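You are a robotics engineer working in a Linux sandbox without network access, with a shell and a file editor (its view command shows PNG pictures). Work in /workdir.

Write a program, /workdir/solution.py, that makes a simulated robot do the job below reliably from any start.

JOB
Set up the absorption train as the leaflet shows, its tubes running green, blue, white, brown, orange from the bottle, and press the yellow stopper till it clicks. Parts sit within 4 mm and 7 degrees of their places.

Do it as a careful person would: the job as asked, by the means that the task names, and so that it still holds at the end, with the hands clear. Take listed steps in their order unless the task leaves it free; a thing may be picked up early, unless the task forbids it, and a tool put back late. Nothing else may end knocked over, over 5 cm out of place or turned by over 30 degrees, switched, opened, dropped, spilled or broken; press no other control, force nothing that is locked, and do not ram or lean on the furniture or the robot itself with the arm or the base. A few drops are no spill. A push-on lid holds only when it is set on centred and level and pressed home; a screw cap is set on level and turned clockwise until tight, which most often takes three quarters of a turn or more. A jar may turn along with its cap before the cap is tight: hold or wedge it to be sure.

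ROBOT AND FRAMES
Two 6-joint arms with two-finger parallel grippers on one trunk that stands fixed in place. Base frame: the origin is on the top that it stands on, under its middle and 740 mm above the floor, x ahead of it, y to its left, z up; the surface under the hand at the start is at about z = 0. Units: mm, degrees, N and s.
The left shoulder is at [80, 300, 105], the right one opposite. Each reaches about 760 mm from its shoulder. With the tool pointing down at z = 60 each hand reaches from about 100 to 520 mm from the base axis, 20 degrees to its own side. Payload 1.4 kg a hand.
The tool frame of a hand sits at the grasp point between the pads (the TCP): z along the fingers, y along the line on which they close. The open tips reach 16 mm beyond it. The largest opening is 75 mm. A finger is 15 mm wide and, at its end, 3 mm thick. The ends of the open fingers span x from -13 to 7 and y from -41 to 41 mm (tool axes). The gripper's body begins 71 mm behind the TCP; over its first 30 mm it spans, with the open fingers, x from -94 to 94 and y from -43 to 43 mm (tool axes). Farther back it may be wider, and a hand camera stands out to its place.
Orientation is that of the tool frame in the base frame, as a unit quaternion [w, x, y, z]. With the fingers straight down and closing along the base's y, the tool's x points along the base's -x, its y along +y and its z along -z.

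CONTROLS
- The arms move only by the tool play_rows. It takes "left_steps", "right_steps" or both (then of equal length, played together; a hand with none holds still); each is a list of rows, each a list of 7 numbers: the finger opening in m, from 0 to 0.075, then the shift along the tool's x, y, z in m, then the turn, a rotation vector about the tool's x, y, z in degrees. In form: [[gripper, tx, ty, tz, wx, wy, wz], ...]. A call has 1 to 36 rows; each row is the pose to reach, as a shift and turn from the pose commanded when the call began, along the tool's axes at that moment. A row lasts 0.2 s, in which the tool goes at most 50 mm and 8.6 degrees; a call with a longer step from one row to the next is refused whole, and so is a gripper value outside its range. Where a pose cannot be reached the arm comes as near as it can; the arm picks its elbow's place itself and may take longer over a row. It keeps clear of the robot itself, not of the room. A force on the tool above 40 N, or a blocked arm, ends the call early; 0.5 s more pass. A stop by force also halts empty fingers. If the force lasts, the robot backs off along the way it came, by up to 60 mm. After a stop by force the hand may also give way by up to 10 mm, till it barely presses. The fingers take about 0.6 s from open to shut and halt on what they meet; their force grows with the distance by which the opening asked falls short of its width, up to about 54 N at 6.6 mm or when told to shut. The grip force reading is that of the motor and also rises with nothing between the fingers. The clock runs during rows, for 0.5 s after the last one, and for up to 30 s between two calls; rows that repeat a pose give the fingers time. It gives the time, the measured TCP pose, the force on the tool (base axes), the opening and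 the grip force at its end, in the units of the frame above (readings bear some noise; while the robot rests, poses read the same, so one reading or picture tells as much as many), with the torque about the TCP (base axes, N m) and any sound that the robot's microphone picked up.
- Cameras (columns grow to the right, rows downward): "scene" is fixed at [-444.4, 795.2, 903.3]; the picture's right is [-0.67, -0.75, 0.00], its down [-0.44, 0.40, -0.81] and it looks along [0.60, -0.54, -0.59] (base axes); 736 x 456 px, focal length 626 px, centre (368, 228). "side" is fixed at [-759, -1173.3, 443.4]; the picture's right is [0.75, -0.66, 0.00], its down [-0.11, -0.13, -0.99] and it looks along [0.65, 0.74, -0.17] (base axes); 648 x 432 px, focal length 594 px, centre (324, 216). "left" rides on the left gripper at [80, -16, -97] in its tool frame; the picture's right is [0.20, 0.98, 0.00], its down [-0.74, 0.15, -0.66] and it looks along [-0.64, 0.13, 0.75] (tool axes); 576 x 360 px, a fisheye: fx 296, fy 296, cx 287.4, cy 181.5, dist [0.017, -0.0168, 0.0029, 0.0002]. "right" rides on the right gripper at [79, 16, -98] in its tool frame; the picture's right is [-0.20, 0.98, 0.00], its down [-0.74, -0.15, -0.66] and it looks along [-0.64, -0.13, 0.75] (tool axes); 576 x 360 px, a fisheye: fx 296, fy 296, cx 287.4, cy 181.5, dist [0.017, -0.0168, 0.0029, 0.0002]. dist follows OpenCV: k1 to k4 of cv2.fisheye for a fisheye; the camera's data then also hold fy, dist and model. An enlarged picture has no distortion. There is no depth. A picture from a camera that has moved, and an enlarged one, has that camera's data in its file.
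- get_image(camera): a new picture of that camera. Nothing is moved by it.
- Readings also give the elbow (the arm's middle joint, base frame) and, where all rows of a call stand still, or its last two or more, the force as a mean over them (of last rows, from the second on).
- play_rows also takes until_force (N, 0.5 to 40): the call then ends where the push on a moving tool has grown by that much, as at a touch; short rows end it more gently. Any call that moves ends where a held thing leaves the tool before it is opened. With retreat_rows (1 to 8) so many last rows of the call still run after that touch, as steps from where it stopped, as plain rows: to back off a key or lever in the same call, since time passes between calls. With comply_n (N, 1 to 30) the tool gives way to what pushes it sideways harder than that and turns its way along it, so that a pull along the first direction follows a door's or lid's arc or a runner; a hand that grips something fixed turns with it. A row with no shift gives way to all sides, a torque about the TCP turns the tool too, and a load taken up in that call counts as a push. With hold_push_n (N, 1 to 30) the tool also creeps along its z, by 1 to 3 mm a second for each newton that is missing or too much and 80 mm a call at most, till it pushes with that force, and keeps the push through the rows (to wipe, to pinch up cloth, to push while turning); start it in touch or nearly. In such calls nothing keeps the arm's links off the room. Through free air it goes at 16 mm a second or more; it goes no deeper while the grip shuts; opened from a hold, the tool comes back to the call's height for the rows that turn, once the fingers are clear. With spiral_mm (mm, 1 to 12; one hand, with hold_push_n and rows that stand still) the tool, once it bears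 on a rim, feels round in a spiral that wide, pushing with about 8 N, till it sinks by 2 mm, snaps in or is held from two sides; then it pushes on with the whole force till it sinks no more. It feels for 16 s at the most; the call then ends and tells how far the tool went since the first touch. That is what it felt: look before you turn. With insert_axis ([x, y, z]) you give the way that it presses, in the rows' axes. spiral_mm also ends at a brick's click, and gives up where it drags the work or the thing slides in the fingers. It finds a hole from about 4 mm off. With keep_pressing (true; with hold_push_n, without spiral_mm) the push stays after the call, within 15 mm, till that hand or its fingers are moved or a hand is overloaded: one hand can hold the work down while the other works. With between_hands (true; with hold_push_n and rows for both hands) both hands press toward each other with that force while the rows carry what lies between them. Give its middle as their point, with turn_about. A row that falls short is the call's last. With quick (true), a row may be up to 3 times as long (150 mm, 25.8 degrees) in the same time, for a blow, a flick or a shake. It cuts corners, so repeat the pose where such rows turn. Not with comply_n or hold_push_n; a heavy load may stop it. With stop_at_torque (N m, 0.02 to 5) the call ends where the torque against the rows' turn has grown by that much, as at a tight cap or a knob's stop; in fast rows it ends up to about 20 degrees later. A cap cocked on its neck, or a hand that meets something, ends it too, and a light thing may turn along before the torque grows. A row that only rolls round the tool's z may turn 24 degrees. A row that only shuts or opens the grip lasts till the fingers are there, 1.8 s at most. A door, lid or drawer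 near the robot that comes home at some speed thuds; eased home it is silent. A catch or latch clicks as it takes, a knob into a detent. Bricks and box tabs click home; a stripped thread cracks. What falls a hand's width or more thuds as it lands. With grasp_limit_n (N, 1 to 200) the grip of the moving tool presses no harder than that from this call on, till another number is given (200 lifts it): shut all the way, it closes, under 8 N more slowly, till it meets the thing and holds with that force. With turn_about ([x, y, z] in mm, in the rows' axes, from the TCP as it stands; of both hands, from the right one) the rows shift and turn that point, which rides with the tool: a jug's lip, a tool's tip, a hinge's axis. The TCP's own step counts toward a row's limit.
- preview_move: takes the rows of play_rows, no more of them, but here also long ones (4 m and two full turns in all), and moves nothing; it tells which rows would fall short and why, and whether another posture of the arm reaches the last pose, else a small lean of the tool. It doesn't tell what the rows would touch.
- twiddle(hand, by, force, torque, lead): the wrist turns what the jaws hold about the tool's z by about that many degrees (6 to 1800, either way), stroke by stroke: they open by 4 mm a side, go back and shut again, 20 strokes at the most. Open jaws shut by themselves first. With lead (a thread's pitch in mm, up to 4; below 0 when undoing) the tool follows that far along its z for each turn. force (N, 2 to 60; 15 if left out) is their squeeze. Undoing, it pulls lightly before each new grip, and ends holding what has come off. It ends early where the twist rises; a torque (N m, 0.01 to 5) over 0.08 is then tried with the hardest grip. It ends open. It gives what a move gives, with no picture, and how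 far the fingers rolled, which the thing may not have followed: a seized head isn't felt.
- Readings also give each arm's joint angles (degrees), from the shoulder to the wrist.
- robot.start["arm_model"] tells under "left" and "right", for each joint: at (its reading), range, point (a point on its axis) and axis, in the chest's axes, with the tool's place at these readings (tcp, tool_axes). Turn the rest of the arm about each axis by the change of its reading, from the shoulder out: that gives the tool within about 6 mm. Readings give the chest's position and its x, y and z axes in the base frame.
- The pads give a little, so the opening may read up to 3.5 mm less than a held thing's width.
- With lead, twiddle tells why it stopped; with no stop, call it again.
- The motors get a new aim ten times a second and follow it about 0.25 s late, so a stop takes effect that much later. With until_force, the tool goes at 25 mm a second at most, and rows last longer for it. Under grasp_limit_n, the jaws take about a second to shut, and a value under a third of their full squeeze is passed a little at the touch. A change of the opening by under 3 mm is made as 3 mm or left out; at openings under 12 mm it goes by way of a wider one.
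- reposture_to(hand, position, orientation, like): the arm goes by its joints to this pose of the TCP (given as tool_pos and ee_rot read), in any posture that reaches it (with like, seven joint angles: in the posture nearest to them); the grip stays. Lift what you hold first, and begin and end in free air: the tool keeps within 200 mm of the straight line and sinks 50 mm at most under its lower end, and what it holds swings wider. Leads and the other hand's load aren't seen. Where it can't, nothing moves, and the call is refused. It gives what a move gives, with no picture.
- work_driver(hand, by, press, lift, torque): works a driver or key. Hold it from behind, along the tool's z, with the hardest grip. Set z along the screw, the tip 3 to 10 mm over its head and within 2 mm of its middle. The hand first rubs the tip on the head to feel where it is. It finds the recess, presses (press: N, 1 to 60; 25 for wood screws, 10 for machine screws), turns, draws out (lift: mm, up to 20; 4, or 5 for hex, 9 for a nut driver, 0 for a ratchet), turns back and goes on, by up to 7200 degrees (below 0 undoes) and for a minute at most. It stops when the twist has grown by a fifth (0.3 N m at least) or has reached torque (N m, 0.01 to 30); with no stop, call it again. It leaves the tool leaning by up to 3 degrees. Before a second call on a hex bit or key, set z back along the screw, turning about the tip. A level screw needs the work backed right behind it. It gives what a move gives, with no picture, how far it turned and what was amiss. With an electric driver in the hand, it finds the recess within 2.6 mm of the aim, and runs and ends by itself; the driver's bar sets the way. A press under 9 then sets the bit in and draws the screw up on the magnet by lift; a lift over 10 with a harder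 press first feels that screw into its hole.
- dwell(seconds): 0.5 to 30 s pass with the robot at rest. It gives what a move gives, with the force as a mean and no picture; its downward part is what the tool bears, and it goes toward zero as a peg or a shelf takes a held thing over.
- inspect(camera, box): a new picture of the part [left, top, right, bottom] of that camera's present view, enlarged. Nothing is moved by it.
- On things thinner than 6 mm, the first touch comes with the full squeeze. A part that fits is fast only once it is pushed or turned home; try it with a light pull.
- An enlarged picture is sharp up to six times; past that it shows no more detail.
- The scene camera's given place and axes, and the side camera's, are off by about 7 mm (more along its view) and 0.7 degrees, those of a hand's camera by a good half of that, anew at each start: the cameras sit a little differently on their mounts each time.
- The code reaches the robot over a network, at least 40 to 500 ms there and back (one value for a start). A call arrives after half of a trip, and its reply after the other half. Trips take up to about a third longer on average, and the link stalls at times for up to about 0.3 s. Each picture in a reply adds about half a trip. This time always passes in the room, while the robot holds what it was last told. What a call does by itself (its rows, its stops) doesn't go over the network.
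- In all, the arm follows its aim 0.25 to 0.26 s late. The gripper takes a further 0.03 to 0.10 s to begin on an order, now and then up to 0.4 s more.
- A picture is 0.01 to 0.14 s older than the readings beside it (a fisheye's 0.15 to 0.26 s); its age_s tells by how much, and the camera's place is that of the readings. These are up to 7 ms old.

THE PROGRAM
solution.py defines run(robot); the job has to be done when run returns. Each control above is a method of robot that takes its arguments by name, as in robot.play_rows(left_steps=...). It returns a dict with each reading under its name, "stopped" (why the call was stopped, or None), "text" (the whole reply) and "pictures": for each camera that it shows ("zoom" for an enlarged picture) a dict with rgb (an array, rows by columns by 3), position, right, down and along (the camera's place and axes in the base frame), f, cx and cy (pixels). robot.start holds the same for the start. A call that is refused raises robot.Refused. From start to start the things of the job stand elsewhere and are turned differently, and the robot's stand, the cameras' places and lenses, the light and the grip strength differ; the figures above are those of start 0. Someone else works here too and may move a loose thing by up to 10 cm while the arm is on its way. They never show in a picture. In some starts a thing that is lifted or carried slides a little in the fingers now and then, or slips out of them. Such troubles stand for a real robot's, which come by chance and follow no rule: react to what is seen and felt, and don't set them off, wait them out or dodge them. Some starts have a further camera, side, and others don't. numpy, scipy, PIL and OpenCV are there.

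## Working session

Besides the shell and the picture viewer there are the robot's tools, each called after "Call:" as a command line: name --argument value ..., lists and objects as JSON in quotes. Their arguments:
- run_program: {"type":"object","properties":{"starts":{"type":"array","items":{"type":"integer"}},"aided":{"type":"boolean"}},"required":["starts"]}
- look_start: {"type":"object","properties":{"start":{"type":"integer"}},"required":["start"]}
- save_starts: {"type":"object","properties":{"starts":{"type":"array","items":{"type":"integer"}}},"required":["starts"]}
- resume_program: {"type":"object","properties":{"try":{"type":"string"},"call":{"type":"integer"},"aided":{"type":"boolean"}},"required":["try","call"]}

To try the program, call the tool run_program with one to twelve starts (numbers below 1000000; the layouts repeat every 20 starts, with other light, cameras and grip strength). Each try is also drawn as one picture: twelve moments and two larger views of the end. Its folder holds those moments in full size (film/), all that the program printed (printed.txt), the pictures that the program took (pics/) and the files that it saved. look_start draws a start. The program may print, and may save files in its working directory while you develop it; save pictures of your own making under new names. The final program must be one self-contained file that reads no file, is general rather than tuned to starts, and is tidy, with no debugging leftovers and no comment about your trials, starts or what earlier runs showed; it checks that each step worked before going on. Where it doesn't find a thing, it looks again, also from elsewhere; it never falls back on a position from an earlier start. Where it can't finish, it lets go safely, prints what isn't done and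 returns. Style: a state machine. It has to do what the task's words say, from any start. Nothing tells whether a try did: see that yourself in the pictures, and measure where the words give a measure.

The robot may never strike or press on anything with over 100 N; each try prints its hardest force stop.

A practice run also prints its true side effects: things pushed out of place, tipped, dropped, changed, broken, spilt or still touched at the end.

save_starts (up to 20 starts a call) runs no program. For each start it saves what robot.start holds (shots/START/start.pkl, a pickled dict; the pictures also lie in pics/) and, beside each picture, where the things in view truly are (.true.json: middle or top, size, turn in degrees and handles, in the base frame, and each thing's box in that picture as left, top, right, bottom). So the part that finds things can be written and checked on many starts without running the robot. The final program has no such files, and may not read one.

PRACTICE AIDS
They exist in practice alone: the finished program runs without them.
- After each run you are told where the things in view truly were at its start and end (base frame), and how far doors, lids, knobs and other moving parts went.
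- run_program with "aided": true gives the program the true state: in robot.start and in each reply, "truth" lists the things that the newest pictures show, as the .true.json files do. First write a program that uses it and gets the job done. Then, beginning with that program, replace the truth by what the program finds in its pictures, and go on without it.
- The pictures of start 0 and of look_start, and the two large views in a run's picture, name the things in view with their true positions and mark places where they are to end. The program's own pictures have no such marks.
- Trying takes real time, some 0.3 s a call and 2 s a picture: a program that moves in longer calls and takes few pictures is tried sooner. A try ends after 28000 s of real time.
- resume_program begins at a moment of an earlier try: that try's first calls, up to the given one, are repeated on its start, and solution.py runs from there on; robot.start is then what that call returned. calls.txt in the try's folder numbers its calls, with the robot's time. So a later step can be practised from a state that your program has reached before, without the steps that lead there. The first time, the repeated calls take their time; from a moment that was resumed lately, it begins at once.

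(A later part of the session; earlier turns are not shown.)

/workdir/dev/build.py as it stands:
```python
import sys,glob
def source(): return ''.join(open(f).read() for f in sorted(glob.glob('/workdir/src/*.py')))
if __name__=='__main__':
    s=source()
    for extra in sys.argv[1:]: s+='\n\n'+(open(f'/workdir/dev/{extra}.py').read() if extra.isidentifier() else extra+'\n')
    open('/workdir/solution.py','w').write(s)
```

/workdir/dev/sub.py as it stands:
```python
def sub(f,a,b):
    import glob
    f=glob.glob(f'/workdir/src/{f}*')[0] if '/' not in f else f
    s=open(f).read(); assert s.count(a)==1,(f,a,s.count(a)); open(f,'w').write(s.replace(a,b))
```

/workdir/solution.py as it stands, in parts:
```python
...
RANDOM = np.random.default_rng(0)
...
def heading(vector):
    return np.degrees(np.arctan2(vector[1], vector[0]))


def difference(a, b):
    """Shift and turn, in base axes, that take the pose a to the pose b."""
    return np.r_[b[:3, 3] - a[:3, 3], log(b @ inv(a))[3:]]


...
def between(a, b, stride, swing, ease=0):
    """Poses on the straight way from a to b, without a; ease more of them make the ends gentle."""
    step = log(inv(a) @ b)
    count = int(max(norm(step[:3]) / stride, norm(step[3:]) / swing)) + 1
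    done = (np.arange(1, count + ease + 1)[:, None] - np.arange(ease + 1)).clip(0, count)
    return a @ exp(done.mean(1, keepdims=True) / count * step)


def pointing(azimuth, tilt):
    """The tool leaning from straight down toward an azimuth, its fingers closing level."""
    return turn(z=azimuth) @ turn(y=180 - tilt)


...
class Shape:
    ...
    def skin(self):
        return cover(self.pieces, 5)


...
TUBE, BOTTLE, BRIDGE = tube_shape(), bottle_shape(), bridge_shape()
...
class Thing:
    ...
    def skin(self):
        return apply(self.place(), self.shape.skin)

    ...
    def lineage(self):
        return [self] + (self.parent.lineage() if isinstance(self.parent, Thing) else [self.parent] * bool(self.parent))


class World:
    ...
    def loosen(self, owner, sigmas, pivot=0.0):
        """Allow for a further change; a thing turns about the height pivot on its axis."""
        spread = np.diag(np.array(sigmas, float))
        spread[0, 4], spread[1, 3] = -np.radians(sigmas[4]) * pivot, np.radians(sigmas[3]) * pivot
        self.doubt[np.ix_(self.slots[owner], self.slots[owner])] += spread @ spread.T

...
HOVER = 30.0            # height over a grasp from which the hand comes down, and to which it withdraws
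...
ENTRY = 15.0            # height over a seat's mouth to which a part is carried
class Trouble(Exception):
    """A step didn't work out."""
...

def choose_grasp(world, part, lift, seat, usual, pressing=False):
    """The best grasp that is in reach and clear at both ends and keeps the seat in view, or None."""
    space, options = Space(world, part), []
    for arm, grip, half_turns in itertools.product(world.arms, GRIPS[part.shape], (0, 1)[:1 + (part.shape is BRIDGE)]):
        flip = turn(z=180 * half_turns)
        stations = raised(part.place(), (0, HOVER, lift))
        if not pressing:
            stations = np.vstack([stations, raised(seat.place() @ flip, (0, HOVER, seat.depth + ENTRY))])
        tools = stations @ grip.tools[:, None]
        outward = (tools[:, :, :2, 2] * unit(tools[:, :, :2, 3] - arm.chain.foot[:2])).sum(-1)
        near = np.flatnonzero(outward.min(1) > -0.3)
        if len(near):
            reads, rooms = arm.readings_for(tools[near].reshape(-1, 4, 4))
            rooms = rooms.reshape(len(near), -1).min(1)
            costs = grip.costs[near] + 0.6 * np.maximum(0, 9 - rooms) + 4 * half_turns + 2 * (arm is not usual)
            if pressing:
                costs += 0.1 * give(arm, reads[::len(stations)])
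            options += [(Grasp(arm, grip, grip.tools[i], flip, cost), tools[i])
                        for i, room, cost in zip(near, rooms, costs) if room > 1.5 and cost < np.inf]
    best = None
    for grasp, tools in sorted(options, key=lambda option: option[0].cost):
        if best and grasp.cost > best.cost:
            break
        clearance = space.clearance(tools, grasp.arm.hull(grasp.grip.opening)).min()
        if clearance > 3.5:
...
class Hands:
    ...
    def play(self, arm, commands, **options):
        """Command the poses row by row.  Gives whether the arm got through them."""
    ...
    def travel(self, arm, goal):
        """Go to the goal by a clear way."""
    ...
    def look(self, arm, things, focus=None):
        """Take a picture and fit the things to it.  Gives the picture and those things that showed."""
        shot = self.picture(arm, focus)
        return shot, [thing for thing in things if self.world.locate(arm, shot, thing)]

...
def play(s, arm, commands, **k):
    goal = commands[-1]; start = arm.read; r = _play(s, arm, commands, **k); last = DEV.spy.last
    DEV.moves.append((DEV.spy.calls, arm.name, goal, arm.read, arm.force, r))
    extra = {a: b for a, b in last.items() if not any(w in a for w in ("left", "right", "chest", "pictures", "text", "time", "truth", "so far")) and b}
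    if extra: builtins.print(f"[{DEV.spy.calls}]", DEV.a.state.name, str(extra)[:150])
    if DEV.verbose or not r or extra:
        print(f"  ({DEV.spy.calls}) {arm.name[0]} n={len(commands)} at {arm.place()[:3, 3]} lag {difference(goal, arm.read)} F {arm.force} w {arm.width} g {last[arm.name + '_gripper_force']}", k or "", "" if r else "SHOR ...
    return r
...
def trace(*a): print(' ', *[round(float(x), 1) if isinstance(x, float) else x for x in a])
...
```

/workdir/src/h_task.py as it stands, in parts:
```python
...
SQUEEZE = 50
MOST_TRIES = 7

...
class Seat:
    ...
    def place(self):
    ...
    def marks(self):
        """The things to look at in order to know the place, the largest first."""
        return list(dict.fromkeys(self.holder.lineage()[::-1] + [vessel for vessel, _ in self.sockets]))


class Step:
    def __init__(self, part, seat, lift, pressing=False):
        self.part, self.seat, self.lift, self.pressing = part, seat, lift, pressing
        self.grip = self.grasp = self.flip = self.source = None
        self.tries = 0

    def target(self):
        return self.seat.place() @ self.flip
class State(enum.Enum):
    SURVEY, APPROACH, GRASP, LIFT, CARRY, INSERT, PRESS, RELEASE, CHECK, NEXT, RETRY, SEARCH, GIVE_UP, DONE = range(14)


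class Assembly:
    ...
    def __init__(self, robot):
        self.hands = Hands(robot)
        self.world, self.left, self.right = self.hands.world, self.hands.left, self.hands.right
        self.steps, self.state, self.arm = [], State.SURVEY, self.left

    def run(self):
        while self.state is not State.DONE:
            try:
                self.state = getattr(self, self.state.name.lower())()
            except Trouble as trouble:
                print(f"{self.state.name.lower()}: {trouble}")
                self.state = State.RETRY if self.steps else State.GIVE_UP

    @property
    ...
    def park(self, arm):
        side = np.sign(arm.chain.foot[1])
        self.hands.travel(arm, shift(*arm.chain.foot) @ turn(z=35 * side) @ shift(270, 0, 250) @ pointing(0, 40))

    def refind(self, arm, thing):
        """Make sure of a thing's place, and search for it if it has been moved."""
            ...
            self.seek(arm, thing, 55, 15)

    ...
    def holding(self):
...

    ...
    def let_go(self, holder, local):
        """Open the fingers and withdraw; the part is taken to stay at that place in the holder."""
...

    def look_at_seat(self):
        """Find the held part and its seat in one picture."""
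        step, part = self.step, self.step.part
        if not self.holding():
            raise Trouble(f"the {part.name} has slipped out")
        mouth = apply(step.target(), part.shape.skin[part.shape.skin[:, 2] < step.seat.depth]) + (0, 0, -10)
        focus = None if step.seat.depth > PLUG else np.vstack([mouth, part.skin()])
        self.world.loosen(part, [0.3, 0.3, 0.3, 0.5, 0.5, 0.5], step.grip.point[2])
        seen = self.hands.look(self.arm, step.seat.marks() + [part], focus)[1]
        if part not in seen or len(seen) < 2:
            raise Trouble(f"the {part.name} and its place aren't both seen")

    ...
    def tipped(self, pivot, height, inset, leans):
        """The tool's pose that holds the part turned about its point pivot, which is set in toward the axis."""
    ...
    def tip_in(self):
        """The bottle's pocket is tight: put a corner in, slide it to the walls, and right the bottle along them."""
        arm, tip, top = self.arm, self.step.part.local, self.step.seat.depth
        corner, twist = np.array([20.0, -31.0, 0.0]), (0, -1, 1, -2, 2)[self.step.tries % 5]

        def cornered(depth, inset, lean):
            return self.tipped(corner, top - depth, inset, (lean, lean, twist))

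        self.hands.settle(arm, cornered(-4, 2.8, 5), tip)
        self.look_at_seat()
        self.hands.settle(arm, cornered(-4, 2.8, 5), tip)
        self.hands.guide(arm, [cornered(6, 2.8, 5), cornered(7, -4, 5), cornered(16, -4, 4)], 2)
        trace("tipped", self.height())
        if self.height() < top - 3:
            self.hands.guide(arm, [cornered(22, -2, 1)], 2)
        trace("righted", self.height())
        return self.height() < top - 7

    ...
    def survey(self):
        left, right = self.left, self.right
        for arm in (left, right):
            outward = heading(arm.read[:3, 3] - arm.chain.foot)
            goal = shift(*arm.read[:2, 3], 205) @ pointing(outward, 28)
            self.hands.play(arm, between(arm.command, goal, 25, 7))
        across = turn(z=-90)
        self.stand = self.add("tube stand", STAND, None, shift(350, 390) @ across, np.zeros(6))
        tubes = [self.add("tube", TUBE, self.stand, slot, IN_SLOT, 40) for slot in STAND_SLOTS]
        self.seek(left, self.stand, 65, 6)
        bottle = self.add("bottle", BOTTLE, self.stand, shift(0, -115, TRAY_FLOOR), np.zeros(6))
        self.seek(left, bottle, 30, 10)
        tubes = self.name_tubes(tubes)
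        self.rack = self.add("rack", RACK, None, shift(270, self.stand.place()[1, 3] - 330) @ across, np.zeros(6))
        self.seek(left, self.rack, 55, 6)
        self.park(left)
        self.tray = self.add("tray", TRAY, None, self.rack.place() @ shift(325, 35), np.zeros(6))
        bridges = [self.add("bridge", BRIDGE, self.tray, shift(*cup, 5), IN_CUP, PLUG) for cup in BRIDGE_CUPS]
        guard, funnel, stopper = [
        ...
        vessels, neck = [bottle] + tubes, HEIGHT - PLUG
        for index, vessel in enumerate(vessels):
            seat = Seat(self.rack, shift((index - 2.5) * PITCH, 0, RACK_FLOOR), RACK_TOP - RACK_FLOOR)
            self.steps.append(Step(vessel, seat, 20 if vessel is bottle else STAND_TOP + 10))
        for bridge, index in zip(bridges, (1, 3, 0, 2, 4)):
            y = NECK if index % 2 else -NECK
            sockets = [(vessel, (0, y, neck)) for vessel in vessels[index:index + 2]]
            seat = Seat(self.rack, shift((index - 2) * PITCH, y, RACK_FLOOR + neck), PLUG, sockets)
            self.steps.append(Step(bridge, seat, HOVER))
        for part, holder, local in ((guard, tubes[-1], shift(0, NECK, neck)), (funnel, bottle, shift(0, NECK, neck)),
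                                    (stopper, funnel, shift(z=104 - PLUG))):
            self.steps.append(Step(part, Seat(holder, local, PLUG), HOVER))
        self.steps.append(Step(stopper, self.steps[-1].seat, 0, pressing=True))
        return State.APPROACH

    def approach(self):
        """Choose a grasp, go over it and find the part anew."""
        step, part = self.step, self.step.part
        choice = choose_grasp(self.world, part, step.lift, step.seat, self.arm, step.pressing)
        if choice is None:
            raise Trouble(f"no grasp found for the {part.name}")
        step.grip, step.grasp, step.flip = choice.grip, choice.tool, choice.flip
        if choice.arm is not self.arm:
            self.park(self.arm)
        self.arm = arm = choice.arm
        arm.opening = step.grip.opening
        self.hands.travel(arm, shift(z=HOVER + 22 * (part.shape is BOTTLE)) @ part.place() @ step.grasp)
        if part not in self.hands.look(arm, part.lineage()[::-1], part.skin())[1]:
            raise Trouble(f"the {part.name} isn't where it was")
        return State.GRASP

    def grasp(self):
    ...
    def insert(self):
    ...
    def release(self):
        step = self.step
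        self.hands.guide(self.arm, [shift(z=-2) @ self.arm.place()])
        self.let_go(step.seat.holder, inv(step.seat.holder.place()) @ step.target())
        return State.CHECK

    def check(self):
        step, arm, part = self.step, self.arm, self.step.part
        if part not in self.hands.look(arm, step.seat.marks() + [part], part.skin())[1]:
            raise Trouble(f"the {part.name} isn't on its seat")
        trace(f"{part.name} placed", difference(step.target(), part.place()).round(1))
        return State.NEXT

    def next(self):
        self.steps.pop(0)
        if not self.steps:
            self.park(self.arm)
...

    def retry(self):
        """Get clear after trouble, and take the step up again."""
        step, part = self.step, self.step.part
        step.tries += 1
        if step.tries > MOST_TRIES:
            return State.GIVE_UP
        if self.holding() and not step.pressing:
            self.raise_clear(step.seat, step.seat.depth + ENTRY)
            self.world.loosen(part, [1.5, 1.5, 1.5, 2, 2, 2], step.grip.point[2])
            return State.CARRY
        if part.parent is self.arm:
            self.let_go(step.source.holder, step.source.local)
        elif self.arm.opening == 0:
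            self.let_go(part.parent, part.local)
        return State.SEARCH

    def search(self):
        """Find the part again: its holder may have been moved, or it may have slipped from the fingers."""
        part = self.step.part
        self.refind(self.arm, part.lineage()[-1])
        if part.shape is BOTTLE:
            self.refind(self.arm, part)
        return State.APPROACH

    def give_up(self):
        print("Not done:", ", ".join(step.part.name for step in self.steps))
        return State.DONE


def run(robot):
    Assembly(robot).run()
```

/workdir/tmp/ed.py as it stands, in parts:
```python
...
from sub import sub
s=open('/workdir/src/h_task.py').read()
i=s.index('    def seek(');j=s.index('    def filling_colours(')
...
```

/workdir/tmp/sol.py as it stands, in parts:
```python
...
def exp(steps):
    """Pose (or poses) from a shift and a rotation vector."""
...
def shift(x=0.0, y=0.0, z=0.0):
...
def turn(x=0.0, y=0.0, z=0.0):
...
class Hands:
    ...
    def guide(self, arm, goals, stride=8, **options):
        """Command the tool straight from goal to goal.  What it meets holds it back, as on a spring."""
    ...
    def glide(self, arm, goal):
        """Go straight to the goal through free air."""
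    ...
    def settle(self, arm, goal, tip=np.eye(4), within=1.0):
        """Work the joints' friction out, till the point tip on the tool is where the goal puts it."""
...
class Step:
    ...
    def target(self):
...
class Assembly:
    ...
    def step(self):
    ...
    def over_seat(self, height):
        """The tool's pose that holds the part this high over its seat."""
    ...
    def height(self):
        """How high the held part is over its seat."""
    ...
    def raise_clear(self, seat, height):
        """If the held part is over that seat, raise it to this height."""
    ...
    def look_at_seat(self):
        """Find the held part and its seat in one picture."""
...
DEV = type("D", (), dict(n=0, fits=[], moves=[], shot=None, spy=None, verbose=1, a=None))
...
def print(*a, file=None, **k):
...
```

Call:
resume_program --try "032_start8" --call 59 --aided true

```text
start 8: the program ran to its end; ended at 134 s after 22 calls; force stops 0; side effects: at bottle is still touched; picture: runs/033_start8/film.png
truly, at the start (base frame, mm): absorption rack middle [213.0, -35.0, 41.0], turned -86.0 degrees; two-necked bottle middle [186.0, 289.0, 64.0], turned -91.0 degrees; green absorption tube middle [305.0, 240.0, 63.0], turned -89.0 degrees; blue absorption tube middle [301.0, 378.0, 63.0], turned -88.0 degrees; white absorption tube middle [307.0, 194.0, 63.0], turned -88.0 degrees; brown absorption tube middle [303.0, 332.0, 63.0], turned -88.0 degrees; orange absorption tube middle [302.0, 286.0, 63.0], turned -88.0 degrees; glass bridge middle [170.0, -302.0, 30.0], turned -90.0 degrees; glass bridge middle [170.0, -418.0, 30.0], turned -90.0 degrees; glass bridge middle [230.0, -302.0, 30.0], turned -90.0 degrees; glass bridge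 middle [230.0, -418.0, 30.0], turned -90.0 degrees; glass bridge middle [290.0, -302.0, 30.0], turned -90.0 degrees; guard tube middle [350.0, -410.0, 49.0], turned -90.0 degrees; dropping funnel middle [350.0, -310.0, 57.0], turned -90.0 degrees; funnel stopper middle [290.0, -418.0, 21.0], turned 90.0 degrees; absorption tube tray middle [253.0, 285.0, 27.0], turned -88.0 degrees
truly, at the end (base frame, mm): absorption rack middle [213.0, -35.0, 41.0], turned -86.0 degrees; two-necked bottle middle [198.0, 88.0, 142.0], turned -86.0 degrees; green absorption tube middle [305.0, 240.0, 63.0], turned -89.0 degrees; blue absorption tube middle [301.0, 378.0, 63.0], turned -88.0 degrees; white absorption tube middle [307.0, 194.0, 63.0], turned -88.0 degrees; brown absorption tube middle [303.0, 332.0, 63.0], turned -88.0 degrees; orange absorption tube middle [302.0, 286.0, 63.0], turned -88.0 degrees; glass bridge middle [170.0, -302.0, 30.0], turned -90.0 degrees; glass bridge middle [170.0, -418.0, 30.0], turned -90.0 degrees; glass bridge middle [230.0, -302.0, 30.0], turned -90.0 degrees; glass bridge middle [230.0, -418.0, 30.0], turned -90.0 degrees; glass bridge middle [290.0, -302.0, 30.0], turned -90.0 degrees; guard tube middle [350.0, -410.0, 49.0], turned -90.0 degrees; dropping funnel middle [350.0, -310.0, 57.0], turned -90.0 degrees; funnel stopper middle [290.0, -418.0, 21.0], turned 90.0 degrees; absorption tube tray middle [253.0, 285.0, 27.0], turned -88.0 degrees
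over [('absorption rack', {'centre': [213.0, -35.0, 41.0], 'size': [324.0, 100.0, 81.0], 'yaw': -86.0, 'tilt': 0, 'foot_top_z': [0.0, 81.0]}), ('two-necked bottle', {'centre': [201.0, 87.0, 147.0], 'size': [40.0, 62.0, 120.0], 'yaw': -86.0, 'tilt': 7, 'foot_top_z': [83.0, 211.0]})] 
  est bottle [206.5  90.1 148.5] [  8.    0.7 -85.3] rack [218.4 -32.1  -0. ] [ -0.   -0.  -85.5] rel [-3.4  2.7 72.   4.9  5.4  0.1]
step [('absorption rack', {'centre': [213.0, -35.0, 41.0], 'size': [324.0, 100.0, 81.0], 'yaw': -86.0, 'tilt': 0, 'foot_top_z': [0.0, 81.0]}), ('two-necked bottle', {'centre': [200.0, 89.0, 142.0], 'size': [40.0, 62.0, 120.0], 'yaw': -86.0, 'tilt': 7, 'foot_top_z': [78.0, 206.0]})] 
  est bottle [205.2  91.1 142.7] [  7.7  -0.  -85.4] rack [218.4 -32.1  -0. ] [ -0.   -0.  -85.5] rel [-3.8  1.8 66.1  5.2  4.7  0. ]
step [('absorption rack', {'centre': [213.0, -35.0, 41.0], 'size': [324.0, 100.0, 81.0], 'yaw': -86.0, 'tilt': 0, 'foot_top_z': [0.0, 81.0]}), ('two-necked bottle', {'centre': [198.0, 86.0, 142.0], 'size': [40.0, 62.0, 120.0], 'yaw': -86.0, 'tilt': 8, 'foot_top_z': [77.0, 206.0]})] 
  est bottle [202.3  88.4 142.6] [  8.5  -0.2 -85.6] rack [218.4 -32.1  -0. ] [ -0.   -0.  -85.5] rel [-1.7 -0.7 66.1  5.8  5.1 -0.2]
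step [('absorption rack', {'centre': [213.0, -35.0, 41.0], 'size': [324.0, 100.0, 81.0], 'yaw': -86.0, 'tilt': 0, 'foot_top_z': [0.0, 81.0]}), ('two-necked bottle', {'centre': [198.0, 88.0, 142.0], 'size': [40.0, 62.0, 120.0], 'yaw': -86.0, 'tilt': 7, 'foot_top_z': [78.0, 207.0]})] 
  est bottle [202.2  90.1 143. ] [  7.6  -1.3 -85.6] rack [218.4 -32.1  -0. ] [ -0.   -0.  -85.5] rel [-2.  -0.6 66.4  5.9  3.8 -0.2]
[81] real 1.82125472
```

```bash
cd /workdir && grep -n "^== insert bottle" runs/032_start{9,16,5,14}/log.txt runs/0[23]*_start9/log.txt 2>/dev/null | head -20; cat > dev/exp.py <<'E'
def experiment(a):
    arm=a.arm; step=a.step; H=a.hands; DEV.verbose=0
    H.glide(arm, a.over_seat(step.seat.depth + 12)); a.look_at_seat()
    tip,top=step.part.local,step.seat.depth
    rng=np.random.default_rng(1); errs=rng.uniform(-1,1,(6,6))*(1.2,1.2,1.5,0.5,0.5,1.0)
    def trial(sx,L,way,err):
        corner=np.array([20.*sx,-31,0])
        def c(depth,inset,lean):
            t=shift(*corner-inset*np.sign(corner)*(1,1,0))@turn(L[0]*lean,sx*L[1]*lean,0)@shift(*-corner)
            return shift(z=top-depth)@step.target()@exp(err)@t@inv(step.part.local)
        H.settle(arm,c(-4,2.8,1),tip)
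        if way=='old': H.guide(arm,[c(6,2.8,1),c(7,-4,1),c(16,-4,.8)],2)
        if way=='new':
            H.settle(arm,c(3,2.8,1),tip); H.guide(arm,[c(3.5,-5,1),c(16,-4,.7)],2)
        if way=='dither':
            H.guide(arm,[c(4,2.8,1),c(4,-5,1),c(10,-5,.85),c(4,-5,.85),c(16,-4,.7)],2)
        h1=a.height()
        if h1<top-3: H.guide(arm,[c(22,-2,.2)],2)
        h2=a.height()
        a.raise_clear(step.seat,top+12)
        return f'{h1:.0f}/{h2:.0f}'
    for v in VARIANTS:
        out=[trial(*v,e) for e in errs]; a.look_at_seat(); builtins.print(v,*out)
VARIANTS=[(1,(5,5),'old'),(1,(5.5,8),'new'),(1,(5.5,8),'dither'),(-1,(5,5),'old'),(-1,(5.5,8),'new'),(-1,(5.5,8),'dither')]
E
python3 dev/build.py tail exp "RESUME='/workdir/runs/032_start8/state059.pkl'"
```

```text
runs/032_start16/log.txt:91:== insert bottle call 56 t=86.7
runs/032_start16/log.txt:111:== insert bottle call 67 t=100.3
runs/032_start5/log.txt:89:== insert bottle call 54 t=91.4
runs/032_start14/log.txt:93:== insert bottle call 57 t=92.5
runs/027_start9/log.txt:65:== insert bottle call 38 t=60.9
runs/030_start9/log.txt:75:== insert bottle call 57 t=95.0
runs/030_start9/log.txt:97:== insert bottle call 73 t=115.5
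```

Call:
resume_program --try "032_start8" --call 59

```text
start 8: the program ran to its end; ended at 593 s after 245 calls; force stops 0; side effects: at bottle is still touched; picture: runs/034_start8/film.png
truly, at the start (base frame, mm): absorption rack middle [213.0, -35.0, 41.0], turned -86.0 degrees; two-necked bottle middle [186.0, 289.0, 64.0], turned -91.0 degrees; green absorption tube middle [305.0, 240.0, 63.0], turned -89.0 degrees; blue absorption tube middle [301.0, 378.0, 63.0], turned -88.0 degrees; white absorption tube middle [307.0, 194.0, 63.0], turned -88.0 degrees; brown absorption tube middle [303.0, 332.0, 63.0], turned -88.0 degrees; orange absorption tube middle [302.0, 286.0, 63.0], turned -88.0 degrees; glass bridge middle [170.0, -302.0, 30.0], turned -90.0 degrees; glass bridge middle [170.0, -418.0, 30.0], turned -90.0 degrees; glass bridge middle [230.0, -302.0, 30.0], turned -90.0 degrees; glass bridge middle [230.0, -418.0, 30.0], turned -90.0 degrees; glass bridge middle [290.0, -302.0, 30.0], turned -90.0 degrees; guard tube middle [350.0, -410.0, 49.0], turned -90.0 degrees; dropping funnel middle [350.0, -310.0, 57.0], turned -90.0 degrees; funnel stopper middle [290.0, -418.0, 21.0], turned 90.0 degrees; absorption tube tray middle [253.0, 285.0, 27.0], turned -88.0 degrees
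truly, at the end (base frame, mm): absorption rack middle [213.0, -35.0, 41.0], turned -86.0 degrees; two-necked bottle middle [202.0, 91.0, 153.0], turned -86.0 degrees; green absorption tube middle [305.0, 240.0, 63.0], turned -89.0 degrees; blue absorption tube middle [301.0, 378.0, 63.0], turned -88.0 degrees; white absorption tube middle [307.0, 194.0, 63.0], turned -88.0 degrees; brown absorption tube middle [303.0, 332.0, 63.0], turned -88.0 degrees; orange absorption tube middle [302.0, 286.0, 63.0], turned -88.0 degrees; glass bridge middle [170.0, -302.0, 30.0], turned -90.0 degrees; glass bridge middle [170.0, -418.0, 30.0], turned -90.0 degrees; glass bridge middle [230.0, -302.0, 30.0], turned -90.0 degrees; glass bridge middle [230.0, -418.0, 30.0], turned -90.0 degrees; glass bridge middle [290.0, -302.0, 30.0], turned -90.0 degrees; guard tube middle [350.0, -410.0, 49.0], turned -90.0 degrees; dropping funnel middle [350.0, -310.0, 57.0], turned -90.0 degrees; funnel stopper middle [290.0, -418.0, 21.0], turned 90.0 degrees; absorption tube tray middle [253.0, 285.0, 27.0], turned -88.0 degrees
(1, (5, 5), 'old') 56/42 66/66 66/66 66/66 54/43 67/67
(1, (5.5, 8), 'new') 56/41 56/43 55/43 59/46 59/46 59/45
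(1, (5.5, 8), 'dither') 65/65 59/44 55/44 59/45 59/45 59/45
(-1, (5, 5), 'old') 64/64 56/44 64/64 57/45 56/44 58/44
(-1, (5.5, 8), 'new') 59/42 57/44 60/43 59/46 59/44 59/43
(-1, (5.5, 8), 'dither') 59/42 58/45 59/44 59/45 59/44 58/45
[304] real 5.730549047
```

```bash
cd /workdir && sed -i "s/^VARIANTS=.*/VARIANTS=[(1,(5,5),'old'),(1,(5.5,8),'new'),(-1,(5.5,8),'new'),(-1,(5.5,8),'dither')]/" dev/exp.py && python3 dev/build.py tail exp "import sys; RESUME='/workdir/runs/032_start16/state056.pkl'"
```

```text
(no output)
```

Call:
resume_program --try "032_start16" --call 56

```text
start 16: the program ran to its end; ended at 375 s after 158 calls; force stops 0; side effects: at bottle is still touched; picture: runs/035_start16/film.png
truly, at the start (base frame, mm): absorption rack middle [301.0, 172.0, 41.0], turned -92.0 degrees; two-necked bottle middle [262.0, 483.0, 64.0], turned -91.0 degrees; green absorption tube middle [382.0, 434.0, 63.0], turned -91.0 degrees; blue absorption tube middle [385.0, 572.0, 63.0], turned -91.0 degrees; white absorption tube middle [381.0, 388.0, 63.0], turned -91.0 degrees; brown absorption tube middle [384.0, 526.0, 63.0], turned -91.0 degrees; orange absorption tube middle [383.0, 480.0, 63.0], turned -91.0 degrees; glass bridge middle [270.0, -102.0, 30.0], turned -90.0 degrees; glass bridge middle [270.0, -218.0, 30.0], turned -90.0 degrees; glass bridge middle [330.0, -102.0, 30.0], turned -90.0 degrees; glass bridge middle [330.0, -218.0, 30.0], turned -90.0 degrees; glass bridge middle [390.0, -102.0, 30.0], turned -90.0 degrees; guard tube middle [450.0, -210.0, 49.0], turned -90.0 degrees; dropping funnel middle [450.0, -110.0, 57.0], turned -90.0 degrees; funnel stopper middle [390.0, -218.0, 21.0], turned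 90.0 degrees; bridge tray middle [355.0, -160.0, 9.0], turned -90.0 degrees
truly, at the end (base frame, mm): absorption rack middle [301.0, 172.0, 41.0], turned -92.0 degrees; two-necked bottle middle [305.0, 299.0, 153.0], turned -92.0 degrees; green absorption tube middle [382.0, 434.0, 63.0], turned -91.0 degrees; blue absorption tube middle [385.0, 572.0, 63.0], turned -91.0 degrees; white absorption tube middle [381.0, 388.0, 63.0], turned -91.0 degrees; brown absorption tube middle [384.0, 526.0, 63.0], turned -91.0 degrees; orange absorption tube middle [383.0, 480.0, 63.0], turned -91.0 degrees; glass bridge middle [270.0, -102.0, 30.0], turned -90.0 degrees; glass bridge middle [270.0, -218.0, 30.0], turned -90.0 degrees; glass bridge middle [330.0, -102.0, 30.0], turned -90.0 degrees; glass bridge middle [330.0, -218.0, 30.0], turned -90.0 degrees; glass bridge middle [390.0, -102.0, 30.0], turned -90.0 degrees; guard tube middle [450.0, -210.0, 49.0], turned -90.0 degrees; dropping funnel middle [450.0, -110.0, 57.0], turned -90.0 degrees; funnel stopper middle [390.0, -218.0, 21.0], turned 90.0 degrees; absorption tube tray middle [332.0, 481.0, 27.0], turned -91.0 degrees
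(1, (5, 5), 'old') 55/43 57/44 55/43 59/45 57/44 57/45
(1, (5.5, 8), 'new') 59/43 59/45 55/43 58/45 59/45 59/45
(-1, (5.5, 8), 'new') 58/42 57/44 59/43 58/45 57/44 58/45
(-1, (5.5, 8), 'dither') 58/42 57/44 58/43 59/45 57/44 55/44
[214] real 3.972864399
```

```bash
cd /workdir && cp -r src tmp/src_v3 && cat dev/sub.py && cat > tmp/e1.py <<'E'
import sys; sys.path.insert(0,'/workdir/dev')
from sub import sub
sub('h_','''        corner, twist = np.array([20.0, -31.0, 0.0]), (0, -1, 1, -2, 2)[self.step.tries % 5]

        def cornered(depth, inset, lean):
            return self.tipped(corner, top - depth, inset, (lean, lean, twist))

        self.hands.settle(arm, cornered(-4, 2.8, 5), tip)
        self.look_at_seat()
        self.hands.settle(arm, cornered(-4, 2.8, 5), tip)
        self.hands.guide(arm, [cornered(6, 2.8, 5), cornered(7, -4, 5), cornered(16, -4, 4)], 2)
        trace("tipped", self.height())
        if self.height() < top - 3:
            self.hands.guide(arm, [cornered(22, -2, 1)], 2)
''','''        side, twist = (-1, 1)[self.step.tries % 2], (0, 0, -1.2, 1.2, 1.2, -1.2)[self.step.tries % 6]

        def cornered(depth, inset, lean):
            return self.tipped(np.array([20 * side, -31, 0]), top - depth, inset, (0.7 * lean, side * lean, twist))

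        self.hands.settle(arm, cornered(-4, 2.8, 8), tip)
        self.look_at_seat()
        for depth in (-4, 3):
            self.hands.settle(arm, cornered(depth, 2.8, 8), tip)
        self.hands.guide(arm, [cornered(3.5, -5, 8), cornered(16, -4, 5.5)], 2)
        trace("tipped", self.height())
        if self.height() < top - 2:
            self.hands.guide(arm, [cornered(22, -2, 1.5)], 2)
''')
sub('h_','''        self.tries = 0

''','''        self.name, self.tries = ("pressing" if pressing else "placing") + " the " + part.name, 0

''')
sub('h_','''    SURVEY, APPROACH, GRASP, LIFT, CARRY, INSERT, PRESS, RELEASE, CHECK, NEXT, RETRY, SEARCH, GIVE_UP, DONE = range(14)
''','''    SURVEY, APPROACH, GRASP, LIFT, CARRY, INSERT, PRESS, RELEASE, CHECK, NEXT = range(10)
    RETRY, PUT_BACK, SEARCH, GIVE_UP, DONE = range(10, 15)
''')
sub('h_','''        self.steps, self.state, self.arm = [], State.SURVEY, self.left
''','''        self.steps, self.state, self.arm = [], State.SURVEY, self.left
        self.surveys = 0
''')
sub('h_','''            except Trouble as trouble:
                print(f"{self.state.name.lower()}: {trouble}")
                self.state = State.RETRY if self.steps else State.GIVE_UP
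''','''            except (Trouble, self.hands.robot.Refused, np.linalg.LinAlgError) as trouble:
                print(f"{self.state.name.lower()}: {trouble}")
                self.state = State.DONE if self.state is State.GIVE_UP else State.RETRY
''')
sub('h_','''    def look_at_seat(self):''','''    def set_down(self):
        """Lower the held part till it rests on something."""
        for _ in range(25):
            goal = shift(z=-12) @ self.arm.place()
            if not self.hands.guide(self.arm, [goal], 4) or difference(goal, self.arm.place())[2] > 8:
                return

    def look_at_seat(self):''')
sub('h_','''        left, right = self.left, self.right
        for arm in (left, right):
            outward = heading(arm.read[:3, 3] - arm.chain.foot)
            goal = shift(*arm.read[:2, 3], 205) @ pointing(outward, 28)
            self.hands.play(arm, between(arm.command, goal, 25, 7))
''','''        left, right = self.left, self.right
        self.world.things.clear()
        self.surveys += 1
        for arm in (left, right):
            if self.surveys > 1:
                self.park(arm)
            else:
                outward = heading(arm.read[:3, 3] - arm.chain.foot)
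                self.hands.play(arm, between(arm.command, shift(*arm.read[:2, 3], 205) @ pointing(outward, 28), 25, 7))
''')
sub('h_','''            self.steps.append(Step(bridge, seat, HOVER))
''','''            bridge.name = "-".join(vessel.name.split()[0] for vessel, _ in sockets) + " bridge"
            self.steps.append(Step(bridge, seat, HOVER))
''')
sub('h_','''step.lift, step.seat, self.arm, step.pressing)''','''step.lift, step.seat, self.arm, step.pressing, 2 * step.tries)''')
sub('f_','''def choose_grasp(world, part, lift, seat, usual, pressing=False):
    """The best grasp that is in reach and clear at both ends and keeps the seat in view, or None."""''','''def choose_grasp(world, part, lift, seat, usual, pressing=False, whim=0):
    """The best grasp that is in reach and clear at both ends and keeps the seat in view, or None.

    Chance adds up to whim to each grasp's cost, so that a step that has failed is tried another way.
    """''')
sub('f_','''            if pressing:
                costs +=''','''            costs += RANDOM.uniform(0, whim, len(costs))
            if pressing:
                costs +=''')
sub('h_','''        self.let_go(step.seat.holder, inv(step.seat.holder.place()) @ step.target())
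''','''        self.let_go(step.seat.holder, inv(step.seat.holder.place()) @ step.target())
        step.lift = step.seat.depth + ENTRY
''')
sub('h_','''        trace(f"{part.name} placed", difference(step.target(), part.place()).round(1))
''','''        trace(f"{part.name} placed", difference(step.target(), part.place()).round(1))
        middle = shift(*part.shape.skin.mean(0))
        offset = difference(step.target() @ middle, part.place() @ middle)
        if norm(offset[:3]) > 4 or norm(offset[3:]) > 7:
            raise Trouble(f"the {part.name} doesn't sit right")
''')
s=open('/workdir/src/h_task.py').read(); i=s.index('    def retry(self):'); j=s.index('def run(robot)')
s=s[:i]+'''    def retry(self):
        """Get clear after trouble, and take the step up again."""
        if not self.steps:
            return State.SURVEY if self.surveys < 2 else State.GIVE_UP
        step, part = self.step, self.step.part
        step.tries += 1
        if step.tries > MOST_TRIES + 2:
            return State.GIVE_UP
        if self.holding() and not step.pressing:
            self.raise_clear(step.seat, step.seat.depth + ENTRY)
            self.raise_clear(step.source, step.lift)
            self.world.loosen(part, [1.5, 1.5, 1.5, 2, 2, 2], step.grip.point[2])
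            return State.CARRY if step.tries % 4 and step.tries < MOST_TRIES else State.PUT_BACK
        if part.parent is self.arm:
            self.let_go(step.source.holder, step.source.local)
        elif self.arm.opening == 0:
            self.let_go(part.parent, part.local)
        return State.SEARCH

    def put_back(self):
        """Return the part to where it was taken from, which frees the hand for a search and a new grasp."""
        step, arm, part = self.step, self.arm, self.step.part
        self.hands.travel(arm, shift(z=step.lift) @ step.source.place() @ inv(part.local))
        self.hands.look(arm, step.source.marks() + [part])
        self.hands.settle(arm, shift(z=step.lift - 10) @ step.source.place() @ inv(part.local), part.local)
        self.set_down()
        if difference(step.source.place(), part.place())[2] > 6:
            raise Trouble(f"the {part.name} doesn't go back")
        self.let_go(step.source.holder, step.source.local)
        return State.SEARCH

    def search(self):
        """Find the part again: it or its holder or the rack may have been moved."""
        step, part = self.step, self.step.part
        if step.tries >= MOST_TRIES:
            return State.GIVE_UP
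        self.refind(self.arm, part.lineage()[-1])
        if part.shape is BOTTLE:
            self.refind(self.arm, part)
        if step.tries > 1:
            self.refind(self.arm, self.rack)
        return State.APPROACH

    def give_up(self):
        """Tell what is left, and leave the hands empty and clear."""
        print("Not done:", ", ".join(step.name for step in self.steps) or "all; the kit wasn't found")
        if self.arm.opening == 0:
            self.set_down()
            self.let_go(None, self.step.part.place())
        self.park(self.arm)
        return State.DONE


'''+s[j:]
s=s.replace("MOST_TRIES = 7","MOST_TRIES = 8")
open('/workdir/src/h_task.py','w').write(s)
E
python3 tmp/e1.py && python3 dev/build.py tail && python3 -c "import ast;ast.parse(open('solution.py').read())"
```

```text
def sub(f,a,b):
    import glob
    f=glob.glob(f'/workdir/src/{f}*')[0] if '/' not in f else f
    s=open(f).read(); assert s.count(a)==1,(f,a,s.count(a)); open(f,'w').write(s.replace(a,b))
```

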